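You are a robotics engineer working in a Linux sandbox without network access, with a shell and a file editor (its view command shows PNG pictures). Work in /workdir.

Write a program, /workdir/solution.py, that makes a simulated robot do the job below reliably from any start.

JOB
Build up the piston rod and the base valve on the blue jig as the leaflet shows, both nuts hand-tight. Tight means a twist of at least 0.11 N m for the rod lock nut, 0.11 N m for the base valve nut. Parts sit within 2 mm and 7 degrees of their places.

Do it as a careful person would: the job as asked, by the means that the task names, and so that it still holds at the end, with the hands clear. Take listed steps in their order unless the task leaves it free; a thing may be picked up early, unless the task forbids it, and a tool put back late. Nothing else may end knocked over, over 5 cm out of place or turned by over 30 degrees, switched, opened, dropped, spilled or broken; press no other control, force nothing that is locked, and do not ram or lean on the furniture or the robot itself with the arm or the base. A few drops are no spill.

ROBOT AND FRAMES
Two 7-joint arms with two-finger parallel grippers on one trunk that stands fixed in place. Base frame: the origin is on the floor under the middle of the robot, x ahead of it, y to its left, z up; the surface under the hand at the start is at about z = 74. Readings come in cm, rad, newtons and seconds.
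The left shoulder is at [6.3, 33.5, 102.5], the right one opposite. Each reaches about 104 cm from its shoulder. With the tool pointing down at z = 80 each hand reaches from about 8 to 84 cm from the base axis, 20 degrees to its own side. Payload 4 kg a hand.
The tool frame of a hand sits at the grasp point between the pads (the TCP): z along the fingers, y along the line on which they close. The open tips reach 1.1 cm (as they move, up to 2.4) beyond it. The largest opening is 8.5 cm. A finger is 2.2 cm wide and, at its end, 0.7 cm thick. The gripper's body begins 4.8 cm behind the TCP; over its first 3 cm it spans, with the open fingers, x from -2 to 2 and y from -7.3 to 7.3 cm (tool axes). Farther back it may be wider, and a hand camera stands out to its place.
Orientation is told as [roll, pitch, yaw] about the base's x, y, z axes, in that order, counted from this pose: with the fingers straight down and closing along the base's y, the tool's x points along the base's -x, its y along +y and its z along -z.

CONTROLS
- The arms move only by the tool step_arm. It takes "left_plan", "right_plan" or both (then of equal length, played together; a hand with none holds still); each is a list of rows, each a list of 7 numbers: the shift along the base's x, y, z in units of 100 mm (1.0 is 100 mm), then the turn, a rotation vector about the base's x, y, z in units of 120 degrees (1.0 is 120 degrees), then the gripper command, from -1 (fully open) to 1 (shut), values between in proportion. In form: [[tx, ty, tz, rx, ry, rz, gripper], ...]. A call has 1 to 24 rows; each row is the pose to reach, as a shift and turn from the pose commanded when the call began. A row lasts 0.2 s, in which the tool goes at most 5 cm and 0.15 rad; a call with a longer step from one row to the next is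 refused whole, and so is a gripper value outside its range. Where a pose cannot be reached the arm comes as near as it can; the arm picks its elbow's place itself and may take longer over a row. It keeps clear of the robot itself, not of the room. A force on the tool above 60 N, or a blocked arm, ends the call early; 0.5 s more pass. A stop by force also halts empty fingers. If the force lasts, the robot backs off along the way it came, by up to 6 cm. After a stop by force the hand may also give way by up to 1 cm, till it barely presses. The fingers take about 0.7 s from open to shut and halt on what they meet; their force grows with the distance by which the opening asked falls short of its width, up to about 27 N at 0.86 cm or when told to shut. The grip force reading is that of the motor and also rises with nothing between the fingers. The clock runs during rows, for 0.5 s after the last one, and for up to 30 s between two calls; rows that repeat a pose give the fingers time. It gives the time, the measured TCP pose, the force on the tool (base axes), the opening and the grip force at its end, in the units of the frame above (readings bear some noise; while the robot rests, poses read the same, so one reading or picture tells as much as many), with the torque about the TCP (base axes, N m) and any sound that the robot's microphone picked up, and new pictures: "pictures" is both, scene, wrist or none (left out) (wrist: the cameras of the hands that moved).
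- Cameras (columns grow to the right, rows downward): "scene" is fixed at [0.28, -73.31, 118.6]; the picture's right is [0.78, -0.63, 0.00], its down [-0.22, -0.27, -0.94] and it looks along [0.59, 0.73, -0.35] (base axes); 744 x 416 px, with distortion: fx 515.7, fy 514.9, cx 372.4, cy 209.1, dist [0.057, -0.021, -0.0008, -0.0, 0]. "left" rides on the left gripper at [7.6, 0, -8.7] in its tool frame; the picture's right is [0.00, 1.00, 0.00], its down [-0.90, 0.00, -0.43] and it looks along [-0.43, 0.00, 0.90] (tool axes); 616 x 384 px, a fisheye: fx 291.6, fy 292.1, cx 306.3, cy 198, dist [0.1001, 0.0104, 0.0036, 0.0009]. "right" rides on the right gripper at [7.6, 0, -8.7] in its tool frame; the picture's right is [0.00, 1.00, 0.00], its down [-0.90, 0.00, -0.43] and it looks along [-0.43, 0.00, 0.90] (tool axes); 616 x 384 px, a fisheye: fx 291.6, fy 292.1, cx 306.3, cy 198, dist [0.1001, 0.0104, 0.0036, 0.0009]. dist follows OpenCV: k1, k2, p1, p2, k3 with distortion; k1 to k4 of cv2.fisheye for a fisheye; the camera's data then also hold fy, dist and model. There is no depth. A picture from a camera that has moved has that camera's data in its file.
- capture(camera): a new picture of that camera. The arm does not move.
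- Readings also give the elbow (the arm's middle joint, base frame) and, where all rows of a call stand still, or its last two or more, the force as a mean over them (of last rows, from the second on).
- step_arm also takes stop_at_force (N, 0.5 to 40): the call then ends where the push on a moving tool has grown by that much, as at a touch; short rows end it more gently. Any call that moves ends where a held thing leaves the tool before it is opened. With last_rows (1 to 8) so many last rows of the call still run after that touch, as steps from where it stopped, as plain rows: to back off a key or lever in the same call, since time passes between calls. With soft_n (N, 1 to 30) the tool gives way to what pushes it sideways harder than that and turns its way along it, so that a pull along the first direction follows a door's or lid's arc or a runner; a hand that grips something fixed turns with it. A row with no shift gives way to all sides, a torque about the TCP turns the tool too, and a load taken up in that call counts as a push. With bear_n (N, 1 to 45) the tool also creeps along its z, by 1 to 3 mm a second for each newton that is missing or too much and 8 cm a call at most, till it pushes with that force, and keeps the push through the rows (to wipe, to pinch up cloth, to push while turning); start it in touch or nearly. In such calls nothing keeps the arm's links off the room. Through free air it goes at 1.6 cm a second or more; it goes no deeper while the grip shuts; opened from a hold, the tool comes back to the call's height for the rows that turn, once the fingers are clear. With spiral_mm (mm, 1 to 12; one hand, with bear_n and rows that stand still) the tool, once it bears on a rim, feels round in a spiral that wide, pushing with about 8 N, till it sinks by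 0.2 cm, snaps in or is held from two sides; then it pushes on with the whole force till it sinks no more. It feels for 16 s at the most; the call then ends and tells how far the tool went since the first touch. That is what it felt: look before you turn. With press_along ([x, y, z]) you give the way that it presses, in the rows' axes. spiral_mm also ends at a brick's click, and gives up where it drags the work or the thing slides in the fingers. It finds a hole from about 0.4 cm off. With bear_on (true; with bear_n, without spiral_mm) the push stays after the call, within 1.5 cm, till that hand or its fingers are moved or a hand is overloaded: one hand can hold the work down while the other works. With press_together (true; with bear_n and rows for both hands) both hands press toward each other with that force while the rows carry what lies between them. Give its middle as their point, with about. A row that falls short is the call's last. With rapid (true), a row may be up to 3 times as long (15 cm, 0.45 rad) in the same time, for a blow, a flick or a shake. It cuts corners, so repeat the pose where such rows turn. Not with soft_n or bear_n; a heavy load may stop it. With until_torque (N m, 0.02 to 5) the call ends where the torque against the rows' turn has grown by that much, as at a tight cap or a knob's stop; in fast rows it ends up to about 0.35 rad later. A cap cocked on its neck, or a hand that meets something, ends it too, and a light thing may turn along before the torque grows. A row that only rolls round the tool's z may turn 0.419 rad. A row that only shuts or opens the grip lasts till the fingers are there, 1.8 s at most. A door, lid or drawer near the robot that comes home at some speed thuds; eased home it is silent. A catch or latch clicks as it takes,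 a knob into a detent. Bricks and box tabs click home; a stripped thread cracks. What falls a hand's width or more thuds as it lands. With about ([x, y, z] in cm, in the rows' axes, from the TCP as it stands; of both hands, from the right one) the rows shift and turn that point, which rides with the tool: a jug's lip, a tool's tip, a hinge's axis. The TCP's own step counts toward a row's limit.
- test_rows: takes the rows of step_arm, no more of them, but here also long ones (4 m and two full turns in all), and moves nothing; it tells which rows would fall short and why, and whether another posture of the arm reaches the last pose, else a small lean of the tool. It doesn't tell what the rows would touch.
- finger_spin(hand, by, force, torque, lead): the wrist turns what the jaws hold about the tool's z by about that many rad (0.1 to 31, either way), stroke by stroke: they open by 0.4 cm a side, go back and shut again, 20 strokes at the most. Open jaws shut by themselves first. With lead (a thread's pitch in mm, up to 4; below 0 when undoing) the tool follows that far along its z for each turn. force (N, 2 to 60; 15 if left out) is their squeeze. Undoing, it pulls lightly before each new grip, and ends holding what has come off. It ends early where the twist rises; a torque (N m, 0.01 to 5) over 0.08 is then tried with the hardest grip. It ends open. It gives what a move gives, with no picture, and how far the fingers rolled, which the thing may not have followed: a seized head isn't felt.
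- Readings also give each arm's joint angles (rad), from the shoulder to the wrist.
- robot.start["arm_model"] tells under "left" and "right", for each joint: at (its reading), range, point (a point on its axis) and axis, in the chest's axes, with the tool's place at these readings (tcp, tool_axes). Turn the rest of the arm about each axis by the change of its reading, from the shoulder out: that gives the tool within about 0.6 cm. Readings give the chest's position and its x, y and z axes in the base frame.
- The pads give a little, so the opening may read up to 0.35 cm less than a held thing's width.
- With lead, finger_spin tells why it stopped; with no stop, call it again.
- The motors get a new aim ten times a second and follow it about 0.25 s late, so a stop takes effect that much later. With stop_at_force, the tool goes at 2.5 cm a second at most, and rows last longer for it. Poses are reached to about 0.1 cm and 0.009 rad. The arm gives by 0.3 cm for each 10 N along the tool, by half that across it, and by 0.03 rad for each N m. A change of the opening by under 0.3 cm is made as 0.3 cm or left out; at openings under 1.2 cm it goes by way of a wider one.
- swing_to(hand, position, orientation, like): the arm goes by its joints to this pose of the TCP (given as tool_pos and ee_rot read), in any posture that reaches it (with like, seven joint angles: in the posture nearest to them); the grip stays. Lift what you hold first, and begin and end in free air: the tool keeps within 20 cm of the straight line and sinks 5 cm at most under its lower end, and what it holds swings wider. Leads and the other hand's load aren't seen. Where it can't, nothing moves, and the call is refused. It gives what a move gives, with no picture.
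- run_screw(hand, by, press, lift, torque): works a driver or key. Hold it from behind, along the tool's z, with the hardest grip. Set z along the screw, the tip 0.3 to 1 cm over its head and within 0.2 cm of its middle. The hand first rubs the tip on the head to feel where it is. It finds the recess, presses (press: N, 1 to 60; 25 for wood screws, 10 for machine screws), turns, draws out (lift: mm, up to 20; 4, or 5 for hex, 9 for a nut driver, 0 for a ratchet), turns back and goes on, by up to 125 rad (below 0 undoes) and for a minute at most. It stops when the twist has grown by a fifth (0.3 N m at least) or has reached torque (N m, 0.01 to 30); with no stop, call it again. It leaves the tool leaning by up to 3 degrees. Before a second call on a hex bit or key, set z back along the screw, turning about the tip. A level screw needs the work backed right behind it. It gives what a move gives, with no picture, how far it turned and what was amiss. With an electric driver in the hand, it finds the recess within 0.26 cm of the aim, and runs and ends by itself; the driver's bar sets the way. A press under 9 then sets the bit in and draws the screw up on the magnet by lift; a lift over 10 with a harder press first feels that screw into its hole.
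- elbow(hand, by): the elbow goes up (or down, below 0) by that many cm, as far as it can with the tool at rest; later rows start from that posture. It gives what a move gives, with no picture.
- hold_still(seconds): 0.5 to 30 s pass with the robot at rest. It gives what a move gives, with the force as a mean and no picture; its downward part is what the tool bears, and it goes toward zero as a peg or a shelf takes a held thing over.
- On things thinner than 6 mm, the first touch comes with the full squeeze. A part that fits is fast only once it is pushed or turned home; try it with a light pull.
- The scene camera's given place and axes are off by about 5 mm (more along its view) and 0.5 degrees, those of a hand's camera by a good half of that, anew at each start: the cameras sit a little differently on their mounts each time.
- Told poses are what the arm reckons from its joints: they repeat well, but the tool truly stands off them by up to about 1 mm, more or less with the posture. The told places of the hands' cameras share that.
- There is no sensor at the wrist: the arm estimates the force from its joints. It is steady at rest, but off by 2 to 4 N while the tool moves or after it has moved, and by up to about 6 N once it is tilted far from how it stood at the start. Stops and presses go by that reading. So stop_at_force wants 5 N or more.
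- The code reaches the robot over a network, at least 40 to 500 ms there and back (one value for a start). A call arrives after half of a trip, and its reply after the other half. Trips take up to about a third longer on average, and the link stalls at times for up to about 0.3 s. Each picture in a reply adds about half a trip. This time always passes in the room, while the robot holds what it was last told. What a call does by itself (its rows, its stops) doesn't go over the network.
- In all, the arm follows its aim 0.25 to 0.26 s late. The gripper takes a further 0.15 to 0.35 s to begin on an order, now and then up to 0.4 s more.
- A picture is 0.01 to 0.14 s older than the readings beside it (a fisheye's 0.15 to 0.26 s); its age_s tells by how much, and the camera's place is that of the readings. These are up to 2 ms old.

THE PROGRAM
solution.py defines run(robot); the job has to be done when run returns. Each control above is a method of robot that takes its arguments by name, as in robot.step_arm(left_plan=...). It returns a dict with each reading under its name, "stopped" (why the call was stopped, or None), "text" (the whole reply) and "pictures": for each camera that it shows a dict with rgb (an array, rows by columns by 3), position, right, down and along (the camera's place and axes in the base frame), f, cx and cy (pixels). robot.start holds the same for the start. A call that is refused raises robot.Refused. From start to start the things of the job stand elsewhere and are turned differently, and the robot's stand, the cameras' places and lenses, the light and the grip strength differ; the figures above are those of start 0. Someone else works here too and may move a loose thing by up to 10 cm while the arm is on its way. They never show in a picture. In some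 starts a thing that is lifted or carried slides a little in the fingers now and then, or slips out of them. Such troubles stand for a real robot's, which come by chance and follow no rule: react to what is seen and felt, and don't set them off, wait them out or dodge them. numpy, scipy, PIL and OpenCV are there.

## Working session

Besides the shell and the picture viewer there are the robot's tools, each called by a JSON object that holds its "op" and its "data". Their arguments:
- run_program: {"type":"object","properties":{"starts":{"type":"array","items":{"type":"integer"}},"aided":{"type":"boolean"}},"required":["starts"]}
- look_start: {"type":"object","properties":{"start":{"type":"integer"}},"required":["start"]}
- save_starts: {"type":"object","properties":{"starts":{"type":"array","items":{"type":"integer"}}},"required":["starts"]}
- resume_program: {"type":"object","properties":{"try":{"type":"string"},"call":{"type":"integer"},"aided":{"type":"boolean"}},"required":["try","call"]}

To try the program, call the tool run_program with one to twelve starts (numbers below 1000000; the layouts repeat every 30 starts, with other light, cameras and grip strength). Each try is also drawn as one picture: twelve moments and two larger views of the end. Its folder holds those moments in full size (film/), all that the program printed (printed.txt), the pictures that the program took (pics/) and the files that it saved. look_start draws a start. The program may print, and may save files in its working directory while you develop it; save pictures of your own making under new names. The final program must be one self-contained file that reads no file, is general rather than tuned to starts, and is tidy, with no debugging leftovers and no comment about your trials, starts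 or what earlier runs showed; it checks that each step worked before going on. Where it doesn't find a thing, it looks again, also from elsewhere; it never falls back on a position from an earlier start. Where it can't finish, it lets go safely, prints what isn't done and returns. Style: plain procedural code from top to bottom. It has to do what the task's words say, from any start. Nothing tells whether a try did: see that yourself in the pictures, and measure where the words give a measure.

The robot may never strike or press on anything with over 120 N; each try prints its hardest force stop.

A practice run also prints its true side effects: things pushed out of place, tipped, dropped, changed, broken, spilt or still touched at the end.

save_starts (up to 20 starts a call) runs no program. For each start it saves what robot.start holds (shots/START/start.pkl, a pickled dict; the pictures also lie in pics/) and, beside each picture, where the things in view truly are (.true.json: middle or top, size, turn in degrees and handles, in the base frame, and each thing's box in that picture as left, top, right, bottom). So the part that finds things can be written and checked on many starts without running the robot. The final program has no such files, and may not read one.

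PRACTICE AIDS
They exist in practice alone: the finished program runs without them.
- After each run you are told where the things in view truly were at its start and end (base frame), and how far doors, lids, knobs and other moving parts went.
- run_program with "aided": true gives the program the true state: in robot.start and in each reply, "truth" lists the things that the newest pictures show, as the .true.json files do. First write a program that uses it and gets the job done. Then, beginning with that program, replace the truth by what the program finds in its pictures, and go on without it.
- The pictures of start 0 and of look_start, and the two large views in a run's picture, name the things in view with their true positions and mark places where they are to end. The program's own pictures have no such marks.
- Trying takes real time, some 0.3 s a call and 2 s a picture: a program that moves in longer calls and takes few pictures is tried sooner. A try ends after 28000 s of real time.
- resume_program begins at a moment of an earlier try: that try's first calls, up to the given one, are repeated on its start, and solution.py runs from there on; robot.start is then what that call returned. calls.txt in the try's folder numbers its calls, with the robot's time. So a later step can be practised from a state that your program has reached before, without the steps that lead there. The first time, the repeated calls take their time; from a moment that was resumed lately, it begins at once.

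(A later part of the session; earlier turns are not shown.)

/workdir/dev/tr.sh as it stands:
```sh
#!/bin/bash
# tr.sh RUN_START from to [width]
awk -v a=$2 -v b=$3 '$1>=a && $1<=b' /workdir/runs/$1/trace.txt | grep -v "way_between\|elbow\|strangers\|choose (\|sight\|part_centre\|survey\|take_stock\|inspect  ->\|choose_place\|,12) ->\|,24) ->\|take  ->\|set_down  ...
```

{"op": "run_program", "data": {"starts": [360,363,364,365,368,373,374,375,376,378,380,381], "aided": true}}

```text
start 360: the program ran to its end; ended at 1605 s after 812 calls; force stops 0; side effects: none; picture: runs/040_start360/film.png
truly, at the start (base frame, cm): foam buffer middle [70.5, 10.7, 75.3], turned 53.0 degrees; striker cap middle [56.3, 27.4, 74.5], turned 1.0 degrees; rod seal middle [47.4, 29.1, 74.4], turned 149.0 degrees; guide bush middle [49.7, 15.7, 75.0], turned -166.0 degrees; rebound bumper middle [48.7, 0.0, 74.5], turned 120.0 degrees; top-out spring middle [73.3, -8.8, 75.3], turned -150.0 degrees; spring collar middle [74.1, 19.4, 74.4], turned 91.0 degrees; stop plate middle [65.6, -28.8, 76.1], turned -86.0 degrees; small valve disc middle [64.9, -17.6, 76.0], turned -86.0 degrees; large valve disc middle [70.5, -17.3, 76.0], turned -86.0 degrees; banded piston middle [51.7, -25.6, 74.7], turned -132.0 degrees; large valve disc middle [70.8, -22.9, 76.0], turned -86.0 degrees; small valve disc middle [65.3, -23.2, 76.0], turned -86.0 degrees; spacer sleeve middle [55.2, -15.2, 74.5], turned 101.0 degrees; valve body middle [43.4, -32.6, 74.5], turned -36.0 degrees; large valve disc middle [71.2, -28.4, 76.0], turned -86.0 degrees
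truly, at the end (base frame, cm): foam buffer middle [60.0, 7.6, 79.5], turned 46.0 degrees; striker cap middle [60.0, 7.5, 81.3], turned -63.0 degrees; rod seal middle [60.0, 7.5, 82.2], turned 127.0 degrees; guide bush middle [60.0, 7.5, 83.7], turned -179.0 degrees; rebound bumper middle [60.0, 7.5, 85.2], turned 102.0 degrees; top-out spring middle [60.1, 7.5, 86.9], turned -126.0 degrees; spring collar middle [60.0, 7.5, 88.6], turned 74.0 degrees; stop plate middle [60.0, 7.5, 89.9], turned -61.0 degrees; large valve disc middle [60.1, 7.5, 90.6], turned -79.0 degrees; banded piston middle [60.0, 7.5, 91.4], turned -149.0 degrees; large valve disc middle [60.0, -2.5, 79.6], turned -71.0 degrees; small valve disc middle [60.0, 7.5, 90.3], turned -66.0 degrees; spacer sleeve middle [60.1, 7.5, 93.2], turned 113.0 degrees; valve body middle [60.0, -2.5, 78.9], turned 20.0 degrees; large valve disc middle [60.0, 7.6, 92.3], turned -68.0 degrees; cone spring middle [60.0, -2.4, 80.3], turned -49.0 degrees
All parts are fitted and both nuts are tight.

start 363: the program ran to its end; ended at 1609 s after 866 calls; force stops 0; side effects: none; picture: runs/040_start363/film.png
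truly, at the start (base frame, cm): foam buffer middle [85.7, 29.5, 75.3], turned -110.0 degrees; striker cap middle [71.4, 14.8, 74.5], turned 173.0 degrees; rod seal middle [48.1, -7.6, 74.4], turned 124.0 degrees; guide bush middle [32.5, 3.0, 75.0], turned -125.0 degrees; rebound bumper middle [54.6, 11.9, 74.5], turned 8.0 degrees; top-out spring middle [81.9, 21.2, 75.3], turned -145.0 degrees; spring collar middle [58.8, 21.7, 74.4], turned -142.0 degrees; stop plate middle [61.1, -38.2, 76.1], turned -114.0 degrees; small valve disc middle [65.7, -28.0, 76.0], turned -114.0 degrees; large valve disc middle [70.8, -30.2, 76.0], turned -114.0 degrees; banded piston middle [50.6, -22.0, 74.7], turned -35.0 degrees; large valve disc middle [68.5, -35.4, 76.0], turned -114.0 degrees; small valve disc middle [63.4, -33.1, 76.0], turned -114.0 degrees; spacer sleeve middle [33.5, -26.1, 74.5], turned -108.0 degrees; valve body middle [68.9, -17.7, 74.5], turned -177.0 degrees; large valve disc middle [66.3, -40.5, 76.0], turned -114.0 degrees
truly, at the end (base frame, cm): foam buffer middle [60.0, -2.5, 79.5], turned -131.0 degrees; striker cap middle [60.0, -2.5, 81.3], turned 168.0 degrees; rod seal middle [60.0, -2.4, 82.2], turned 82.0 degrees; guide bush middle [60.0, -2.5, 83.7], turned -105.0 degrees; rebound bumper middle [60.0, -2.5, 85.2], turned -2.0 degrees; top-out spring middle [60.1, -2.6, 86.9], turned -163.0 degrees; spring collar middle [60.0, -2.5, 88.6], turned 178.0 degrees; stop plate middle [60.0, -2.5, 89.9], turned -75.0 degrees; large valve disc middle [60.0, -12.5, 79.6], turned -139.0 degrees; banded piston middle [60.0, -2.5, 91.4], turned -17.0 degrees; large valve disc middle [60.0, -2.5, 92.3], turned -107.0 degrees; spacer sleeve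 middle [60.0, -2.5, 93.2], turned -74.0 degrees; valve body middle [60.0, -12.5, 78.9], turned -162.0 degrees; cone spring middle [60.0, -12.4, 80.3], turned 70.0 degrees; valve bolt middle [60.0, -12.5, 79.7], turned 86.0 degrees; rod lock nut middle [60.0, -2.5, 94.3], turned -131.0 degrees
All parts are fitted and both nuts are tight.

start 364: the program ran to its end; ended at 1442 s after 813 calls; force stops 0; side effects: none; picture: runs/040_start364/film.png
truly, at the start (base frame, cm): foam buffer middle [63.3, 37.9, 75.3], turned 13.0 degrees; striker cap middle [64.7, 30.7, 74.5], turned -54.0 degrees; rod seal middle [55.7, 38.1, 74.4], turned -154.0 degrees; guide bush middle [67.3, 50.0, 75.0], turned -91.0 degrees; rebound bumper middle [73.4, 28.7, 74.5], turned -15.0 degrees; top-out spring middle [73.6, 10.0, 75.3], turned 48.0 degrees; spring collar middle [48.8, 26.1, 74.4], turned -55.0 degrees; stop plate middle [63.3, -18.8, 76.1], turned -95.0 degrees; small valve disc middle [64.2, -7.6, 76.0], turned -95.0 degrees; large valve disc middle [69.8, -8.1, 76.0], turned -95.0 degrees; banded piston middle [48.8, -1.2, 74.7], turned -87.0 degrees; large valve disc middle [69.3, -13.7, 76.0], turned -95.0 degrees; small valve disc middle [63.8, -13.2, 76.0], turned -95.0 degrees; spacer sleeve middle [41.7, -6.6, 74.5], turned 176.0 degrees; valve body middle [66.2, -0.7, 74.5], turned 180.0 degrees; large valve disc middle [68.9, -19.3, 76.0], turned -95.0 degrees
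truly, at the end (base frame, cm): foam buffer middle [60.0, 17.5, 79.5], turned -4.0 degrees; striker cap middle [60.0, 17.5, 81.3], turned -73.0 degrees; rod seal middle [60.0, 17.5, 82.2], turned -145.0 degrees; guide bush middle [60.0, 17.5, 83.7], turned -128.0 degrees; rebound bumper middle [60.0, 17.6, 85.2], turned -35.0 degrees; top-out spring middle [60.0, 17.4, 86.9], turned 81.0 degrees; spring collar middle [60.0, 17.5, 88.6], turned -64.0 degrees; stop plate middle [60.0, 17.5, 89.9], turned -60.0 degrees; large valve disc middle [60.0, 17.6, 92.3], turned -89.0 degrees; banded piston middle [60.0, 17.5, 91.4], turned -62.0 degrees; large valve disc middle [60.0, 7.5, 79.6], turned -65.0 degrees; small valve disc middle [60.0, 17.5, 90.3], turned -60.0 degrees; spacer sleeve middle [60.0, 17.5, 93.2], turned 173.0 degrees; valve body middle [60.0, 7.5, 78.9], turned 121.0 degrees; large valve disc middle [60.0, 17.5, 90.6], turned -68.0 degrees; cone spring middle [60.0, 7.4, 80.3], turned -22.0 degrees
All parts are fitted and both nuts are tight.

start 365: the program ran to its end; ended at 2212 s after 996 calls; force stops 0; side effects: none; picture: runs/040_start365/film.png
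truly, at the start (base frame, cm): foam buffer middle [69.0, 29.2, 75.3], turned 107.0 degrees; striker cap middle [50.5, 25.4, 74.5], turned -90.0 degrees; rod seal middle [54.6, 6.7, 74.4], turned 84.0 degrees; guide bush middle [52.5, 12.9, 75.0], turned -8.0 degrees; rebound bumper middle [75.4, 10.7, 74.5], turned 80.0 degrees; top-out spring middle [40.0, 1.8, 75.3], turned 19.0 degrees; spring collar middle [71.1, -3.5, 74.4], turned -79.0 degrees; stop plate middle [58.0, -39.5, 76.1], turned -85.0 degrees; small valve disc middle [56.9, -28.3, 76.0], turned -85.0 degrees; large valve disc middle [62.5, -27.8, 76.0], turned -85.0 degrees; banded piston middle [69.3, 7.3, 74.7], turned -124.0 degrees; large valve disc middle [63.0, -33.4, 76.0], turned -85.0 degrees; small valve disc middle [57.4, -33.9, 76.0], turned -85.0 degrees; spacer sleeve middle [71.9, -20.1, 74.5], turned 94.0 degrees; valve body middle [45.9, -43.1, 74.5], turned -97.0 degrees; large valve disc middle [63.5, -39.0, 76.0], turned -85.0 degrees
truly, at the end (base frame, cm): foam buffer middle [60.0, -2.5, 79.5], turned 72.0 degrees; striker cap middle [60.0, -2.5, 81.3], turned -107.0 degrees; rod seal middle [60.0, -2.5, 82.2], turned 113.0 degrees; guide bush middle [60.0, -2.4, 83.7], turned -13.0 degrees; rebound bumper middle [60.0, -2.5, 85.2], turned 90.0 degrees; top-out spring middle [60.1, -2.5, 86.9], turned 45.0 degrees; spring collar middle [60.0, -2.5, 88.6], turned -130.0 degrees; stop plate middle [60.0, -2.4, 89.9], turned -77.0 degrees; small valve disc middle [60.0, -2.5, 90.3], turned -17.0 degrees; large valve disc middle [60.1, -12.5, 79.6], turned 3.0 degrees; banded piston middle [60.0, -2.5, 91.4], turned -136.0 degrees; large valve disc middle [60.0, -2.5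, 92.3], turned -54.0 degrees; spacer sleeve middle [60.0, -2.5, 93.2], turned 104.0 degrees; valve body middle [60.0, -12.5, 78.9], turned -140.0 degrees; large valve disc middle [60.0, -2.5, 90.6], turned -76.0 degrees; cone spring middle [60.1, -12.4, 80.3], turned -107.0 degrees
All parts are fitted and both nuts are tight.

start 368: the program ran to its end; ended at 1805 s after 903 calls; force stops 0; side effects: none; picture: runs/040_start368/film.png
truly, at the start (base frame, cm): foam buffer middle [74.6, 27.7, 75.3], turned 84.0 degrees; striker cap middle [43.7, -4.6, 74.5], turned -76.0 degrees; rod seal middle [51.4, 13.8, 74.4], turned -6.0 degrees; guide bush middle [72.3, 34.7, 75.0], turned -90.0 degrees; rebound bumper middle [47.3, -11.3, 74.5], turned 69.0 degrees; top-out spring middle [68.5, 6.5, 75.3], turned -89.0 degrees; spring collar middle [40.0, 23.8, 74.4], turned 35.0 degrees; stop plate middle [67.6, -36.3, 76.1], turned -85.0 degrees; small valve disc middle [66.7, -25.1, 76.0], turned -85.0 degrees; large valve disc middle [72.3, -24.6, 76.0], turned -85.0 degrees; banded piston middle [47.4, 5.4, 74.7], turned -83.0 degrees; large valve disc middle [72.7, -30.2, 76.0], turned -85.0 degrees; small valve disc middle [67.2, -30.7, 76.0], turned -85.0 degrees; spacer sleeve middle [69.2, -10.2, 74.5], turned 129.0 degrees; valve body middle [72.3, -1.8, 74.5], turned 131.0 degrees; large valve disc middle [73.2, -35.8, 76.0], turned -85.0 degrees
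truly, at the end (base frame, cm): foam buffer middle [60.0, -2.4, 79.5], turned 9.0 degrees; striker cap middle [60.0, -2.5, 81.3], turned -86.0 degrees; rod seal middle [60.0, -2.5, 82.2], turned -18.0 degrees; guide bush middle [60.1, -2.5, 83.7], turned -120.0 degrees; rebound bumper middle [60.0, -2.4, 85.2], turned 92.0 degrees; top-out spring middle [60.1, -2.4, 86.9], turned -88.0 degrees; spring collar middle [60.0, -2.5, 88.6], turned 14.0 degrees; stop plate middle [60.0, -2.5, 89.9], turned -69.0 degrees; large valve disc middle [60.0, -2.5, 90.6], turned -46.0 degrees; banded piston middle [60.0, -2.4, 91.4], turned -44.0 degrees; large valve disc middle [60.0, -2.4, 92.3], turned -55.0 degrees; small valve disc middle [60.0, -2.4, 92.6], turned -59.0 degrees; spacer sleeve middle [60.0, -2.4, 93.2], turned 119.0 degrees; valve body middle [60.0, -12.5, 78.9], turned 67.0 degrees; large valve disc middle [60.0, -12.5, 79.6], turned -104.0 degrees; cone spring middle [60.0, -12.5, 80.3], turned 8.0 degrees
All parts are fitted and both nuts are tight.

start 373: the program ran to its end; ended at 1915 s after 971 calls; force stops 0; side effects: none; picture: runs/040_start373/film.png
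truly, at the start (base frame, cm): foam buffer middle [46.5, 26.3, 75.3], turned 47.0 degrees; striker cap middle [67.1, 43.1, 74.5], turned -142.0 degrees; rod seal middle [83.1, 17.0, 74.4], turned 69.0 degrees; guide bush middle [49.0, 12.9, 75.0], turned 176.0 degrees; rebound bumper middle [83.6, 28.8, 74.5], turned -52.0 degrees; top-out spring middle [70.8, 27.8, 75.3], turned 122.0 degrees; spring collar middle [45.9, 32.2, 74.4], turned 137.0 degrees; stop plate middle [63.0, -31.5, 76.1], turned -97.0 degrees; small valve disc middle [64.4, -20.4, 76.0], turned -97.0 degrees; large valve disc middle [70.0, -21.1, 76.0], turned -97.0 degrees; banded piston middle [53.3, -1.2, 74.7], turned -103.0 degrees; large valve disc middle [69.2, -26.7, 76.0], turned -97.0 degrees; small valve disc middle [63.7, -25.9, 76.0], turned -97.0 degrees; spacer sleeve middle [70.5, -0.7, 74.5], turned -62.0 degrees; valve body middle [50.4, -9.5, 74.5], turned 136.0 degrees; large valve disc middle [68.5, -32.2, 76.0], turned -97.0 degrees
truly, at the end (base frame, cm): foam buffer middle [60.0, 7.5, 79.5], turned 27.0 degrees; striker cap middle [60.0, 7.5, 81.3], turned 179.0 degrees; rod seal middle [60.0, 7.5, 82.2], turned 46.0 degrees; guide bush middle [60.0, 7.5, 83.7], turned 166.0 degrees; rebound bumper middle [60.0, 7.6, 85.2], turned -80.0 degrees; top-out spring middle [60.0, 7.6, 86.9], turned 93.0 degrees; spring collar middle [59.9, 7.5, 88.6], turned 116.0 degrees; stop plate middle [60.0, 7.5, 89.9], turned -64.0 degrees; large valve disc middle [60.0, 7.5, 92.3], turned -91.0 degrees; banded piston middle [60.0, 7.5, 91.4], turned -168.0 degrees; large valve disc middle [60.0, -2.4, 79.6], turned -129.0 degrees; spacer sleeve middle [60.1, 7.5, 93.2],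 turned -57.0 degrees; valve body middle [60.0, -2.5, 78.9], turned 171.0 degrees; cone spring middle [60.0, -2.5, 80.3], turned -99.0 degrees; valve bolt middle [60.0, -2.5, 79.7], turned -35.0 degrees; rod lock nut middle [60.0, 7.5, 94.3], turned 46.0 degrees
All parts are fitted and both nuts are tight.

start 374: the program ran to its end; ended at 1702 s after 825 calls; force stops 0; side effects: none; picture: runs/040_start374/film.png
truly, at the start (base frame, cm): foam buffer middle [83.3, 0.7, 75.3], turned -161.0 degrees; striker cap middle [36.8, 15.8, 74.5], turned -127.0 degrees; rod seal middle [51.4, -4.0, 74.4], turned 121.0 degrees; guide bush middle [58.2, 11.3, 75.0], turned 13.0 degrees; rebound bumper middle [71.3, 14.9, 74.5], turned 30.0 degrees; top-out spring middle [56.2, -13.9, 75.3], turned 103.0 degrees; spring collar middle [55.7, 5.3, 74.4], turned -39.0 degrees; stop plate middle [66.6, -39.4, 76.1], turned -91.0 degrees; small valve disc middle [66.9, -28.2, 76.0], turned -91.0 degrees; large valve disc middle [72.5, -28.3, 76.0], turned -91.0 degrees; banded piston middle [51.0, -18.8, 74.7], turned -137.0 degrees; large valve disc middle [72.3, -33.9, 76.0], turned -91.0 degrees; small valve disc middle [66.7, -33.8, 76.0], turned -91.0 degrees; spacer sleeve middle [49.4, -13.3, 74.5], turned -135.0 degrees; valve body middle [52.2, -31.6, 74.5], turned 4.0 degrees; large valve disc middle [72.2, -39.5, 76.0], turned -91.0 degrees
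truly, at the end (base frame, cm): foam buffer middle [65.0, -2.5, 79.5], turned -169.0 degrees; striker cap middle [65.0, -2.5, 81.3], turned -165.0 degrees; rod seal middle [65.0, -2.5, 82.2], turned 134.0 degrees; guide bush middle [65.0, -2.5, 83.7], turned 14.0 degrees; rebound bumper middle [65.0, -2.4, 85.2], turned 17.0 degrees; top-out spring middle [65.1, -2.5, 86.9], turned 134.0 degrees; spring collar middle [65.0, -2.5, 88.6], turned -47.0 degrees; small valve disc middle [65.1, -2.5, 92.5], turned -64.0 degrees; large valve disc middle [65.0, -12.5, 79.6], turned -61.0 degrees; banded piston middle [65.0, -2.5, 91.4], turned -118.0 degrees; large valve disc middle [65.1, -2.5, 92.3], turned -66.0 degrees; spacer sleeve middle [65.0, -2.5, 93.2], turned -114.0 degrees; valve body middle [65.0, -12.5, 78.9], turned 59.0 degrees; cone spring middle [64.9, -12.5, 80.3], turned -50.0 degrees; valve bolt middle [65.0, -12.5, 79.7], turned 145.0 degrees; rod lock nut middle [65.0, -2.5, 94.3], turned -168.0 degrees
All parts are fitted and both nuts are tight.

start 375: the program ran to its end; ended at 2351 s after 1065 calls; force stops 0; side effects: none; picture: runs/040_start375/film.png
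truly, at the start (base frame, cm): foam buffer middle [51.3, 12.7, 75.3], turned -31.0 degrees; striker cap middle [77.9, 15.1, 74.5], turned 0.0 degrees; rod seal middle [61.1, 16.4, 74.4], turned -126.0 degrees; guide bush middle [77.0, -18.1, 75.0], turned 178.0 degrees; rebound bumper middle [44.6, -11.4, 74.5], turned -38.0 degrees; top-out spring middle [56.9, -11.8, 75.3], turned -83.0 degrees; spring collar middle [83.1, 25.3, 74.4], turned 103.0 degrees; stop plate middle [68.2, -38.9, 76.1], turned -108.0 degrees; small valve disc middle [71.6, -28.2, 76.0], turned -108.0 degrees; large valve disc middle [76.9, -29.9, 76.0], turned -108.0 degrees; banded piston middle [64.9, 2.1, 74.7], turned -87.0 degrees; large valve disc middle [75.2, -35.2, 76.0], turned -108.0 degrees; small valve disc middle [69.9, -33.5, 76.0], turned -108.0 degrees; spacer sleeve middle [59.6, -36.3, 74.5], turned -27.0 degrees; valve body middle [52.4, -21.0, 74.5], turned -90.0 degrees; large valve disc middle [73.5, -40.5, 76.0], turned -108.0 degrees
truly, at the end (base frame, cm): foam buffer middle [65.0, -7.5, 79.5], turned -56.0 degrees; striker cap middle [65.0, -7.5, 81.3], turned -12.0 degrees; rod seal middle [65.0, -7.5, 82.2], turned -135.0 degrees; guide bush middle [65.0, -7.4, 83.7], turned -175.0 degrees; rebound bumper middle [65.0, -7.5, 85.2], turned -16.0 degrees; top-out spring middle [64.9, -7.5, 86.9], turned -59.0 degrees; spring collar middle [65.0, -7.4, 88.6], turned 80.0 degrees; stop plate middle [65.0, -7.5, 89.9], turned -92.0 degrees; large valve disc middle [65.0, -17.4, 79.6], turned -57.0 degrees; banded piston middle [65.0, -7.5, 91.4], turned -104.0 degrees; large valve disc middle [65.0, -7.5, 92.3], turned -86.0 degrees; small valve disc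 middle [65.0, -7.4, 92.6], turned -32.0 degrees; spacer sleeve middle [65.0, -7.4, 93.2], turned 35.0 degrees; valve body middle [65.0, -17.5, 78.9], turned -123.0 degrees; large valve disc middle [65.0, -7.5, 90.6], turned -85.0 degrees; cone spring middle [65.1, -17.4, 80.3], turned 9.0 degrees
All parts are fitted and both nuts are tight.

start 376: the program ran to its end; ended at 2161 s after 992 calls; force stops 0; side effects: none; picture: runs/040_start376/film.png
truly, at the start (base frame, cm): foam buffer middle [73.5, 4.1, 75.3], turned 135.0 degrees; striker cap middle [77.8, 26.5, 74.5], turned 165.0 degrees; rod seal middle [52.2, -12.5, 74.4], turned -22.0 degrees; guide bush middle [61.7, 14.2, 75.0], turned -121.0 degrees; rebound bumper middle [77.5, -16.5, 74.5], turned 45.0 degrees; top-out spring middle [43.6, 3.2, 75.3], turned -5.0 degrees; spring collar middle [45.8, -11.5, 74.4], turned 4.0 degrees; stop plate middle [67.3, -42.0, 76.1], turned -90.0 degrees; small valve disc middle [67.3, -30.8, 76.0], turned -90.0 degrees; large valve disc middle [72.9, -30.7, 76.0], turned -90.0 degrees; banded piston middle [72.8, -10.1, 74.7], turned 88.0 degrees; large valve disc middle [72.9, -36.3, 76.0], turned -90.0 degrees; small valve disc middle [67.3, -36.4, 76.0], turned -90.0 degrees; spacer sleeve middle [78.9, -22.9, 74.5], turned 158.0 degrees; valve body middle [44.3, -41.7, 74.5], turned 115.0 degrees; large valve disc middle [72.9, -41.9, 76.0], turned -90.0 degrees
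truly, at the end (base frame, cm): foam buffer middle [65.0, -7.5, 79.5], turned 124.0 degrees; striker cap middle [65.0, -7.5, 81.3], turned 143.0 degrees; rod seal middle [65.0, -7.5, 82.2], turned -21.0 degrees; guide bush middle [65.0, -7.5, 83.7], turned -134.0 degrees; rebound bumper middle [65.0, -7.5, 85.2], turned 56.0 degrees; top-out spring middle [65.0, -7.6, 86.9], turned 5.0 degrees; spring collar middle [65.0, -7.5, 88.6], turned 22.0 degrees; stop plate middle [65.0, -7.5, 89.9], turned -68.0 degrees; banded piston middle [65.0, -7.5, 91.4], turned 36.0 degrees; large valve disc middle [65.0, -7.5, 92.3], turned -56.0 degrees; small valve disc middle [64.9, -7.5, 92.6], turned -70.0 degrees; spacer sleeve middle [65.0, -7.5, 93.2], turned -180.0 degrees; valve body middle [65.0, -17.5, 78.9], turned -128.0 degrees; large valve disc middle [65.0, -17.5, 79.6], turned -84.0 degrees; cone spring middle [65.0, -17.4, 80.3], turned -122.0 degrees; valve bolt middle [65.0, -17.5, 79.7], turned -35.0 degrees
All parts are fitted and both nuts are tight.

start 378: the program ran to its end; ended at 2086 s after 1097 calls; force stops 0; side effects: none; picture: runs/040_start378/film.png
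truly, at the start (base frame, cm): foam buffer middle [70.5, 33.4, 75.3], turned -50.0 degrees; striker cap middle [81.4, 9.4, 74.5], turned 88.0 degrees; rod seal middle [61.2, 31.1, 74.4], turned -42.0 degrees; guide bush middle [49.3, 24.6, 75.0], turned 3.0 degrees; rebound bumper middle [60.6, -16.3, 74.5], turned -82.0 degrees; top-out spring middle [93.6, 20.3, 75.3], turned -146.0 degrees; spring collar middle [73.1, 43.5, 74.4], turned -71.0 degrees; stop plate middle [70.7, -30.2, 76.1], turned -93.0 degrees; small valve disc middle [71.2, -19.0, 76.0], turned -93.0 degrees; large valve disc middle [76.8, -19.2, 76.0], turned -93.0 degrees; banded piston middle [72.9, -38.0, 74.7], turned -134.0 degrees; large valve disc middle [76.6, -24.8, 76.0], turned -93.0 degrees; small valve disc middle [71.0, -24.6, 76.0], turned -93.0 degrees; spacer sleeve middle [77.0, -3.7, 74.5], turned -97.0 degrees; valve body middle [79.6, -42.3, 74.5], turned -129.0 degrees; large valve disc middle [76.3, -30.4, 76.0], turned -93.0 degrees
truly, at the end (base frame, cm): foam buffer middle [65.0, 2.5, 79.5], turned -72.0 degrees; striker cap middle [65.0, 2.5, 81.3], turned 105.0 degrees; rod seal middle [65.0, 2.5, 82.2], turned -67.0 degrees; guide bush middle [65.0, 2.5, 83.7], turned -34.0 degrees; rebound bumper middle [65.0, 2.5, 85.2], turned -102.0 degrees; top-out spring middle [65.0, 2.5, 86.9], turned -165.0 degrees; spring collar middle [65.0, 2.5, 88.6], turned -109.0 degrees; large valve disc middle [65.0, -7.5, 79.6], turned -60.0 degrees; banded piston middle [65.0, 2.5, 91.4], turned -112.0 degrees; valve body middle [65.0, -7.5, 78.9], turned 157.0 degrees; cone spring middle [65.0, -7.5, 80.3], turned 70.0 degrees; valve bolt middle [65.0, -7.5, 79.7],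 turned 85.0 degrees; rod lock nut middle [65.0, 2.5, 94.3], turned -12.0 degrees; base valve nut middle [65.0, -7.5, 81.4], turned 3.0 degrees
All parts are fitted and both nuts are tight.

start 380: the program ran to its end; ended at 1736 s after 865 calls; force stops 0; side effects: none; picture: runs/040_start380/film.png
truly, at the start (base frame, cm): foam buffer middle [41.3, 31.3, 75.3], turned -26.0 degrees; striker cap middle [48.7, 1.3, 74.5], turned -83.0 degrees; rod seal middle [71.5, 21.0, 74.4], turned -12.0 degrees; guide bush middle [59.0, 27.6, 75.0], turned -84.0 degrees; rebound bumper middle [79.1, 27.5, 74.5], turned -113.0 degrees; top-out spring middle [73.7, -6.7, 75.3], turned -51.0 degrees; spring collar middle [60.0, 16.5, 74.4], turned -92.0 degrees; stop plate middle [66.4, -30.1, 76.1], turned -83.0 degrees; small valve disc middle [65.0, -19.0, 76.0], turned -83.0 degrees; large valve disc middle [70.6, -18.3, 76.0], turned -83.0 degrees; banded piston middle [48.6, -6.0, 74.7], turned 100.0 degrees; large valve disc middle [71.2, -23.8, 76.0], turned -83.0 degrees; small valve disc middle [65.7, -24.5, 76.0], turned -83.0 degrees; spacer sleeve middle [49.5, 10.7, 74.5], turned -137.0 degrees; valve body middle [53.4, -25.5, 74.5], turned -138.0 degrees; large valve disc middle [71.9, -29.4, 76.0], turned -83.0 degrees
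truly, at the end (base frame, cm): foam buffer middle [60.0, 7.5, 79.5], turned -43.0 degrees; striker cap middle [60.0, 7.5, 81.3], turned -98.0 degrees; rod seal middle [60.0, 7.5, 82.2], turned -23.0 degrees; guide bush middle [60.0, 7.5, 83.7], turned -125.0 degrees; rebound bumper middle [60.0, 7.5, 85.2], turned -132.0 degrees; top-out spring middle [60.0, 7.4, 86.9], turned -68.0 degrees; spring collar middle [60.0, 7.5, 88.6], turned -12.0 degrees; stop plate middle [60.0, 7.5, 89.9], turned -61.0 degrees; banded piston middle [60.0, 7.5, 91.4], turned 113.0 degrees; large valve disc middle [60.0, 7.4, 92.3], turned -69.0 degrees; spacer sleeve middle [60.0, 7.5, 93.2], turned -156.0 degrees; valve body middle [60.0, -2.5, 78.9], turned -165.0 degrees; large valve disc middle [60.0, -2.5, 79.6], turned -71.0 degrees; cone spring middle [60.1, -2.4, 80.3], turned -30.0 degrees; valve bolt middle [60.0, -2.5, 79.7], turned -35.0 degrees; rod lock nut middle [60.0, 7.5, 94.3], turned -127.0 degrees
All parts are fitted and both nuts are tight.

start 381: the program ran to its end; ended at 1569 s after 801 calls; force stops 0; side effects: none; picture: runs/040_start381/film.png
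truly, at the start (base frame, cm): foam buffer middle [64.0, 10.0, 75.3], turned -91.0 degrees; striker cap middle [51.7, 27.8, 74.5], turned 25.0 degrees; rod seal middle [48.9, 9.7, 74.4], turned -99.0 degrees; guide bush middle [68.6, -13.4, 75.0], turned 0.0 degrees; rebound bumper middle [74.5, -2.5, 74.5], turned 60.0 degrees; top-out spring middle [79.0, 14.2, 75.3], turned -8.0 degrees; spring collar middle [53.1, 1.1, 74.4], turned 136.0 degrees; stop plate middle [66.7, -42.1, 76.1], turned -90.0 degrees; small valve disc middle [66.7, -30.9, 76.0], turned -90.0 degrees; large valve disc middle [72.3, -30.9, 76.0], turned -90.0 degrees; banded piston middle [46.3, -14.5, 74.7], turned -11.0 degrees; large valve disc middle [72.3, -36.5, 76.0], turned -90.0 degrees; small valve disc middle [66.7, -36.5, 76.0], turned -90.0 degrees; spacer sleeve middle [55.7, -35.8, 74.5], turned -24.0 degrees; valve body middle [50.9, -5.2, 74.5], turned -153.0 degrees; large valve disc middle [72.3, -42.1, 76.0], turned -90.0 degrees
truly, at the end (base frame, cm): foam buffer middle [60.0, -7.5, 79.5], turned -109.0 degrees; striker cap middle [60.0, -7.4, 81.3], turned 1.0 degrees; rod seal middle [60.0, -7.5, 82.2], turned -107.0 degrees; guide bush middle [60.1, -7.5, 83.7], turned -30.0 degrees; rebound bumper middle [60.0, -7.5, 85.2], turned 51.0 degrees; top-out spring middle [59.9, -7.5, 86.9], turned -31.0 degrees; spring collar middle [60.0, -7.4, 88.6], turned 135.0 degrees; stop plate middle [60.0, -7.5, 89.9], turned -62.0 degrees; large valve disc middle [60.0, -7.5, 90.6], turned -45.0 degrees; banded piston middle [59.9, -7.5, 91.4], turned 0.0 degrees; large valve disc middle [60.0, -7.5, 92.3], turned -46.0 degrees; small valve disc middle [59.9, -7.5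, 92.6], turned -60.0 degrees; spacer sleeve middle [60.0, -7.5, 93.2], turned 43.0 degrees; valve body middle [60.0, -17.4, 78.9], turned -113.0 degrees; large valve disc middle [60.1, -17.5, 79.6], turned -48.0 degrees; cone spring middle [60.0, -17.4, 80.3], turned 74.0 degrees
All parts are fitted and both nuts are tight.
```

```bash
cd /workdir/dev; mkdir -p bak4; cp p?_*.py bak4/; python an2.py 040; python an.py 040 | cut -c1-250 | head -40
```

```text
360 
363 spring@640 g! I(43,-16,0)
364 
365 large@277 SLIP S | nut@419 g! I- S I(40,22,11) | body@667 SLIP g! I(46,-43,178) | large@715 I(44,-18,179) g! I(45,-20,2) g! I(46,-21,5)
368 body@558 SLIP S S I- I(70,-7,180)
373 piston@295 SLIP S I(54,-2,180) | large@372 SLIP S | nut@473 SLIP S I(54,19,6) | large@742 I(59,-9,3)
374 
375 seal@102 m! | small@253 SLIP S | piston@332 I- S I(64,10,180) | small@430 I(57,-15,5) g! I(59,-15,8) | sleeve@489 SLIP S I(57,-19,0) | nut@562 d SLIP S I(56,-1,7)
376 seal@109 m! | body@576 SLIP S S I- I(55,-24,0) | nut@760 SLIP S I(65,-23,179) d
378 bush@135 g! I(43,22,104) T g! I(42,21,3) | plate@274 SLIP S I(52,-10,0) | small@346 SLIP S | small@465 I(61,-9,178) | nut@515 SLIP S I(69,16,11) | body@755 SLIP S S I(57,-6,0) | spring@878 g! I(50,-30,0)
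380 collar@203 g! I- S I(68,16,179)
381 
360 S bumper:el20 piston:el13 large:tip2 small:el14 bolt:el9 body:el16
363 S buffer:sh2 seal:sh1 bush:el8 collar:el18 small:el12 large:el12 small:el13 nut:down nut:el14 bolt:el10 large:el9 spring:grasp0F I
364 S buffer:sh1 seal:el23 small:el11 piston:el20 nut:down body:el14
365 S buffer:sh2 cap:off(0.16,-0.11) seal:el23 spring:off(0.01,-0.17) collar:el14 plate:el24 small:el24 large:thud large:move!@287 S large:PUTFAIL@316 large:el19 nut:grasp0F I S I bolt:el15 body:move!@681 body:grasp0F I body:el13 I large:grasp1F I la
368 S buffer:el14 buffer:sh2 cap:el12 piston:el27 bolt:el23 body:move!@574 S body:PUTFAIL@603 S I I body:el17 nut:down nut:el17
373 S seal:sh2 small:el10 piston:thud piston:move!@311 S piston:PUTFAIL@340 I large:move!@382 S large:PUTFAIL@411 nut:move!@494 S nut:PUTFAIL@522 I bolt:el16 I large:grasp1
374 S buffer:down buffer:el10 spring:el18 collar:sh2 large:tip2 bolt:el20
375 S seal:off(0.23,0.3) seal:move!@128 bumper:off(0.19,0.32) spring:el17 collar:off(0.21,0.29) small:move!@263 S small:PUTFAIL@292 I S I piston:off(0.21,0.31) I small:grasp1F I small:grasp1 small:el15 sleeve:move!@499 sleeve:el15 S sleeve:PUTFAIL@52
376 S seal:move!@128 seal:sh1 spring:el9 nut:down bolt:el13 body:move!@595 body:el11 S body:PUTFAIL@623 S I I body:el23 nut:move!@780 S nut:PUTFAIL@809 I nut:down
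378 S bush:grasp0F I T bush:grasp0F I bumper:el22 plate:thud plate:move!@285 S plate:PUTFAIL@314 I plate:grasp1 plate:el23 small:move!@356 S small:PUTFAIL@385 I small:grasp1 small:el18 nut:move!@536 S nut:PUTFAIL@564 I body:move!@769 S body:PUTFAIL@7
380 S cap:el18 bush:el21 collar:grasp0F I S I nut:down
381 S buffer:sh1 bush:el18 large:el13 body:el27 large:el14
```

View /workdir/runs/040_start378/film.png

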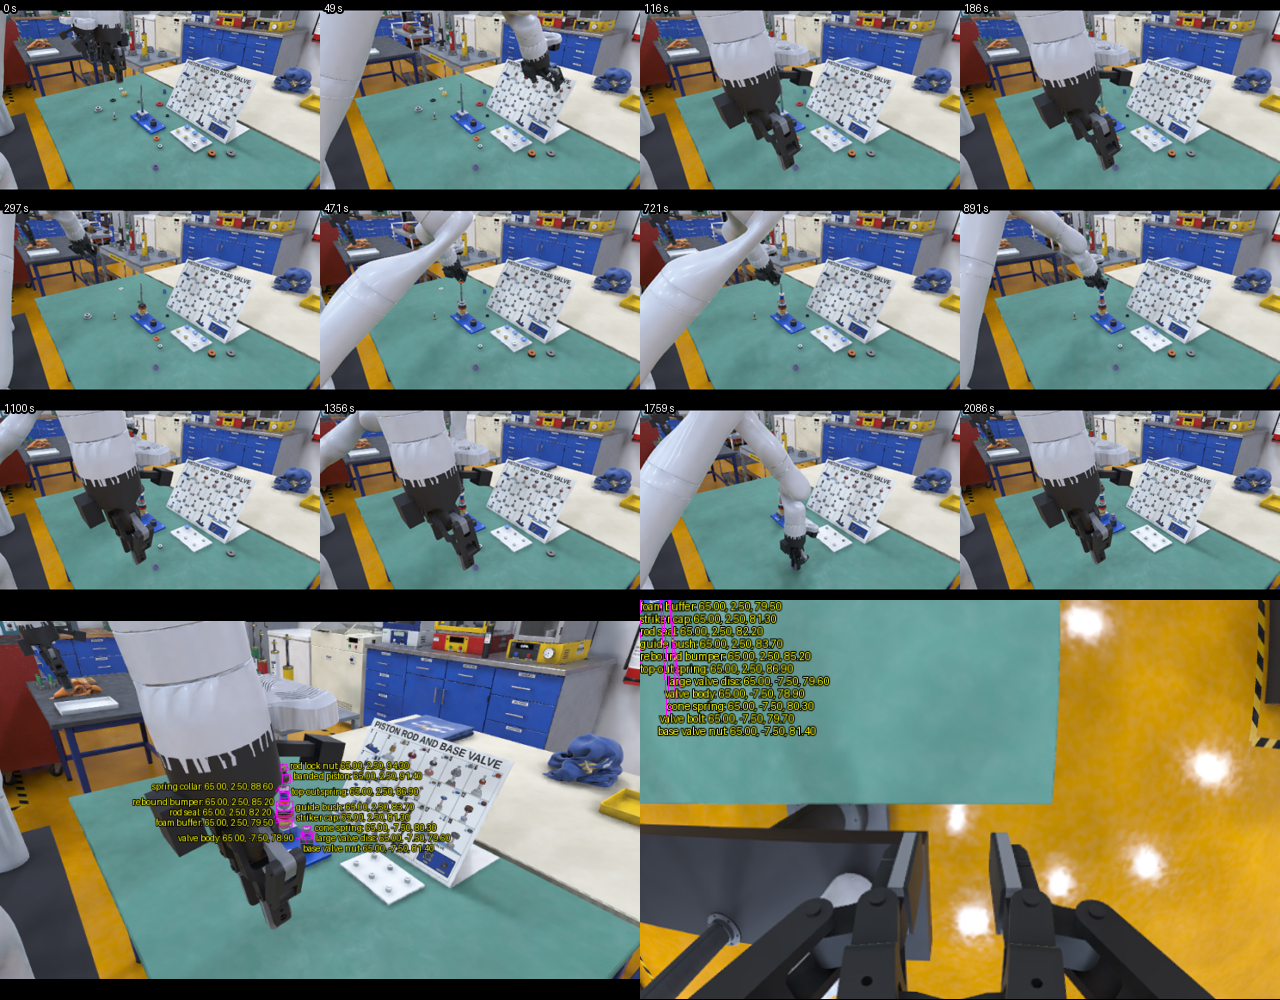

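```bash
cd /workdir/dev; ./tr.sh 040_start375 118 136 220; echo; ./tr.sh 040_start376 122 134 220; echo; ./tr.sh 040_start378 135 200 200; echo; ./tr.sh 040_start365 715 790 200
```

```text
 118 271.3 holds (<rod seal [61.2 16.81] left t38 -20/-30 >) -> True
 118 271.3 grasp -> True
 118 271.3 >put_on (<rod seal [61.2 16.81] left t38 -20/-30 >,(rod seal,rod,7.80))
 119 274.9 carry (<rod seal [61.2 16.81] left t38 -20/-30 >,[ 59.59 -3.9 98.5 -30.13 38. ]) -> True
 119 274.9 holds (<rod seal [61.2 16.81] left t38 -20/-30 >) -> True
 120 276.0 offset_in_hand (<rod seal [61.2 16.81] left t38 -20/-30 >) -> [0.23 0.3 ]
 121 278.0 >thread_on (<rod seal [61.2 16.81] left t38 -20/-30 >,(rod seal,rod,7.80))
 124 283.9 ease_past (<rod seal [61.2 16.81] left t38 -20/-30 >,94.50,82.30,False) -> True
 128 292.8 move! left want [ 64.62 -7.26 92.65 -30.13 38. ] at [ 64.56 -7.25 92.08 -30.04 37.7 ] F [-1.9, 0.1, 0.4] w 3.49 
 131 299.1 ease_past (<rod seal [61.2 16.81] left t38 -20/-30 >,89.60,82.30,False) -> True
 132 303.3 thread_on -> True
 132 303.3 holds (<rod seal [61.2 16.81] left t38 -20/-30 >) -> True
 135 308.3 face_share (view,rod seal,[65.26 -7.2 ],81.80) -> 0.79
 136 310.5 put_on -> True
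 136 310.5 fit -> True
 136 310.5 >fit ((guide bush,rod,8.70))
 136 310.5 >take (<guide bush [ 77. -18.07] right t38 10/20 >)

 124 283.4 ease_past (<rod seal [ 52.16 -12.5 ] left t38 -40/-30 >,94.50,82.30,False) -> True
 128 292.3 move! left want [ 64.6 -7.25 92.65 -30.01 38. ] at [ 64.56 -7.28 92.14 -30.24 37.87] F [0.2, 1.2, 1.6] w 3.48 
 129 294.7 lower! left want [ 64.6 -7.25 91.6 -30.01 38. ] at [ 64.54 -7.21 92.11 -29.85 37.99] F [1.2, 0.7, 0.4] w 3.48 g 34.1 stopped in row 7 (left hand): the force on the tool changed by as much
 131 299.7 ease_past (<rod seal [ 52.16 -12.5 ] left t38 -40/-30 >,89.60,82.30,False) -> True
 132 303.9 thread_on -> True
 132 303.9 holds (<rod seal [ 52.16 -12.5 ] left t38 -40/-30 >) -> True

 135 275.0 put_on -> True
 135 275.0 fit -> True
 135 275.0 >fit ((guide bush,rod,8.70))
 135 275.0 >take (<guide bush [49.36 24.63] right t38 50/30 >)
 138 281.9 face_share (view,guide bush,[49.28 24.66],74.00) -> 1.00
 138 281.9 >grasp (<guide bush [49.28 24.66] right t38 50/30 >,[48.89 24.2 82.06 50. 38. ],[48.89 24.2 77.36 50. 38. ])
 142 289.8 holds (<guide bush [49.28 24.66] right t38 50/30 >) -> False
 145 294.6 holds (<guide bush [49.28 24.66] right t38 50/30 >) -> False
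 145 294.6 grasp -> False
 146 297.3 >inspect (<guide bush [49.28 24.66] foot 74.0 lean None to 0>)
 159 328.7 fit_outline (,guide bush,[49.28 24.66],(([ 50.16 -30.07],1.12,75.20),([52.93 11.11],1.05,78.10),([ 58.64 -21.62],1.05,74.85),([ 60.58 -16.26],1.35,75.00),([ 72.97 -37.98],1.70,75.50),([72.8
 159 328.7 truth 
 159 328.7 choose_turn (<guide bush [42.77 21.62] foot 74.0 lean 103.66 to -148>) -> <turn guide bush right grip [41.61 20.89 77.18 31.99 52. ] -> t-32 w4.2 pt [0. 0. 1.74] rest 1.11>
 161 346.7 >grasp ([41.61 20.89 82.18 31.99 52. ],[41.61 20.89 77.18 31.99 52. ])
 165 356.6 holds (<turn guide bush right grip [41.61 20.89 77.18 31.99 52. ] -> t-32 w4.2 pt [0. 0. 1.74] rest 1.11>) -> False
 168 361.3 holds (<turn guide bush right grip [41.61 20.89 77.18 31.99 52. ] -> t-32 w4.2 pt [0. 0. 1.74] rest 1.11>) -> False
 168 361.3 grasp -> False
 168 361.3 >inspect (<guide bush [42.77 21.62] foot 74.0 lean None to -148>)
 181 390.6 fit_outline (,guide bush,[42.77 21.62],(([ 50.16 -30.07],1.12,75.20),([52.93 11.11],1.05,78.10),([ 58.64 -21.62],1.05,74.85),([ 60.58 -16.26],1.35,75.00),([ 72.97 -37.98],1.70,75.50),([72.8
 181 390.6 truth guide bush [41.9, 20.9, 75.0] yaw -4.0 tilt 0
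 181 390.6 >take (<guide bush [41.89 20.91] right t38 60/30 >)
 184 400.5 >grasp (<guide bush [41.86 20.92] right t38 60/30 >,[41.56 20.4 82.06 60. 38. ],[41.56 20.4 77.36 60. 38. ])
 188 409.1 holds (<guide bush [41.86 20.92] right t38 60/30 >) -> True
 190 412.1 holds (<guide bush [41.86 20.92] right t38 60/30 >) -> True
 190 412.1 grasp -> True
 190 412.1 >put_on (<guide bush [41.86 20.92] right t38 60/30 >,(guide bush,rod,8.70))
 191 416.4 carry (<guide bush [41.86 20.92] right t38 60/30 >,[59.26 -0.84 99.16 30.05 38. ]) -> True
 191 416.4 holds (<guide bush [41.86 20.92] right t38 60/30 >) -> True
 192 417.2 offset_in_hand (<guide bush [41.86 20.92] right t38 60/30 >) -> [-0.05 0.01]
 193 419.2 >thread_on (<guide bush [41.86 20.92] right t38 60/30 >,(guide bush,rod,8.70))
 196 425.5 ease_past (<guide bush [41.86 20.92] right t38 60/30 >,94.50,82.95,False) -> True
 199 432.4 ease_past (<guide bush [41.86 20.92] right t38 60/30 >,89.60,82.95,False) -> True
 200 436.0 thread_on -> True
 200 436.0 holds (<guide bush [41.86 20.92] right t38 60/30 >) -> True

 715 1620.2 put_on -> True
 715 1620.2 fit -> True
 715 1620.2 >fit ((large disc,bolt,5.50))
 715 1620.2 >inspect (<large disc [ 43.56 -18.09] foot 74.0 lean None to 0>)
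 728 1659.7 fit_outline (,large disc,[ 43.56 -18.09],(([ 51.88 -20.8 ],1.05,74.85),([ 67.66 -17.11],1.12,75.20),([60.03 -2.48],3.00,78.20),([60.03 -2.48],2.00,94.50),([ 60.01 -12.48],1.90,81.65)),0.54
 728 1659.7 truth large valve disc [43.7, -18.0, 74.1] yaw -49.0 tilt 0
 733 1673.0 >take (<large disc [ 43.68 -17.93] left t38 -50/-0 >)
 737 1682.3 >grasp (<large disc [ 43.69 -17.89] left t38 -50/-0 >,[ 43.3 -17.42 82.07 -50. 38. ],[ 43.3 -17.42 76.57 -50. 38. ])
 740 1693.0 lower! left want [ 43.3 -17.42 76.17 -50. 38. ] at [ 43.34 -17.42 76.48 -50.07 37.93] F [0.6, -0.3, -1.6] w 3.6 g 0.4 stopped in row 21 (left hand): the force on the tool changed by as muc
 741 1695.2 holds (<large disc [ 43.69 -17.89] left t38 -50/-0 >) -> False
 744 1700.8 holds (<large disc [ 43.69 -17.89] left t38 -50/-0 >) -> False
 744 1700.8 grasp -> False
 745 1703.1 >inspect (<large disc [ 43.69 -17.89] foot 74.0 lean None to 186>)
 757 1731.3 fit_outline (,large disc,[ 43.69 -17.89],(([ 51.88 -20.8 ],1.05,74.85),([ 67.66 -17.11],1.12,75.20),([60.03 -2.48],3.00,78.20),([60.03 -2.48],2.00,94.50),([ 60.01 -12.48],1.90,81.65)),0.54
 757 1731.3 truth large valve disc [45.4, -20.0, 74.1] yaw -50.0 tilt 0
 757 1731.3 >take (<large disc [ 45.32 -20. ] left t38 -50/-0 >)
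 760 1741.0 >grasp (<large disc [ 45.34 -19.97] left t38 -50/-0 >,[ 44.95 -19.5 82.07 -50. 38. ],[ 44.95 -19.5 76.57 -50. 38. ])
 763 1751.9 lower! left want [ 44.95 -19.5 76.17 -50. 38. ] at [ 44.97 -19.49 76.48 -49.95 37.7 ] F [-0.2, 1.0, 0.3] w 3.64 g 0.1 stopped in row 20 (left hand): the force on the tool changed by as muc
 764 1754.0 holds (<large disc [ 45.34 -19.97] left t38 -50/-0 >) -> False
 767 1759.6 holds (<large disc [ 45.34 -19.97] left t38 -50/-0 >) -> False
 767 1759.6 grasp -> False
 768 1762.7 >inspect (<large disc [ 45.34 -19.97] foot 74.0 lean None to 133>)
 780 1795.8 fit_outline (,large disc,[ 45.34 -19.97],(([ 51.88 -20.8 ],1.05,74.85),([ 67.66 -17.11],1.12,75.20),([60.03 -2.48],3.00,78.20),([60.03 -2.48],2.00,94.50),([ 60.01 -12.48],1.90,81.65)),0.54
 780 1795.8 truth large valve disc [46.2, -21.0, 74.1] yaw -41.0 tilt 0
 780 1795.8 >take (<large disc [ 46.12 -20.89] left t38 -50/-0 >)
 783 1810.2 >grasp (<large disc [ 46.18 -20.89] left t38 -50/-0 >,[ 45.79 -20.43 82.07 -50. 38. ],[ 45.79 -20.43 76.57 -50. 38. ])
 787 1822.9 holds (<large disc [ 46.18 -20.89] left t38 -50/-0 >) -> True
 789 1826.7 holds (<large disc [ 46.18 -20.89] left t38 -50/-0 >) -> True
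 789 1826.7 grasp -> True
 789 1826.7 >put_on (<large disc [ 46.18 -20.89] left t38 -50/-0 >,(large disc,bolt,5.50))
 790 1830.0 carry (<large disc [ 46.18 -20.89] left t38 -50/-0 >,[ 53.28 -12.41 85.52 -0.13 38. ]) -> True
 790 1830.0 holds (<large disc [ 46.18 -20.89] left t38 -50/-0 >) -> True
```

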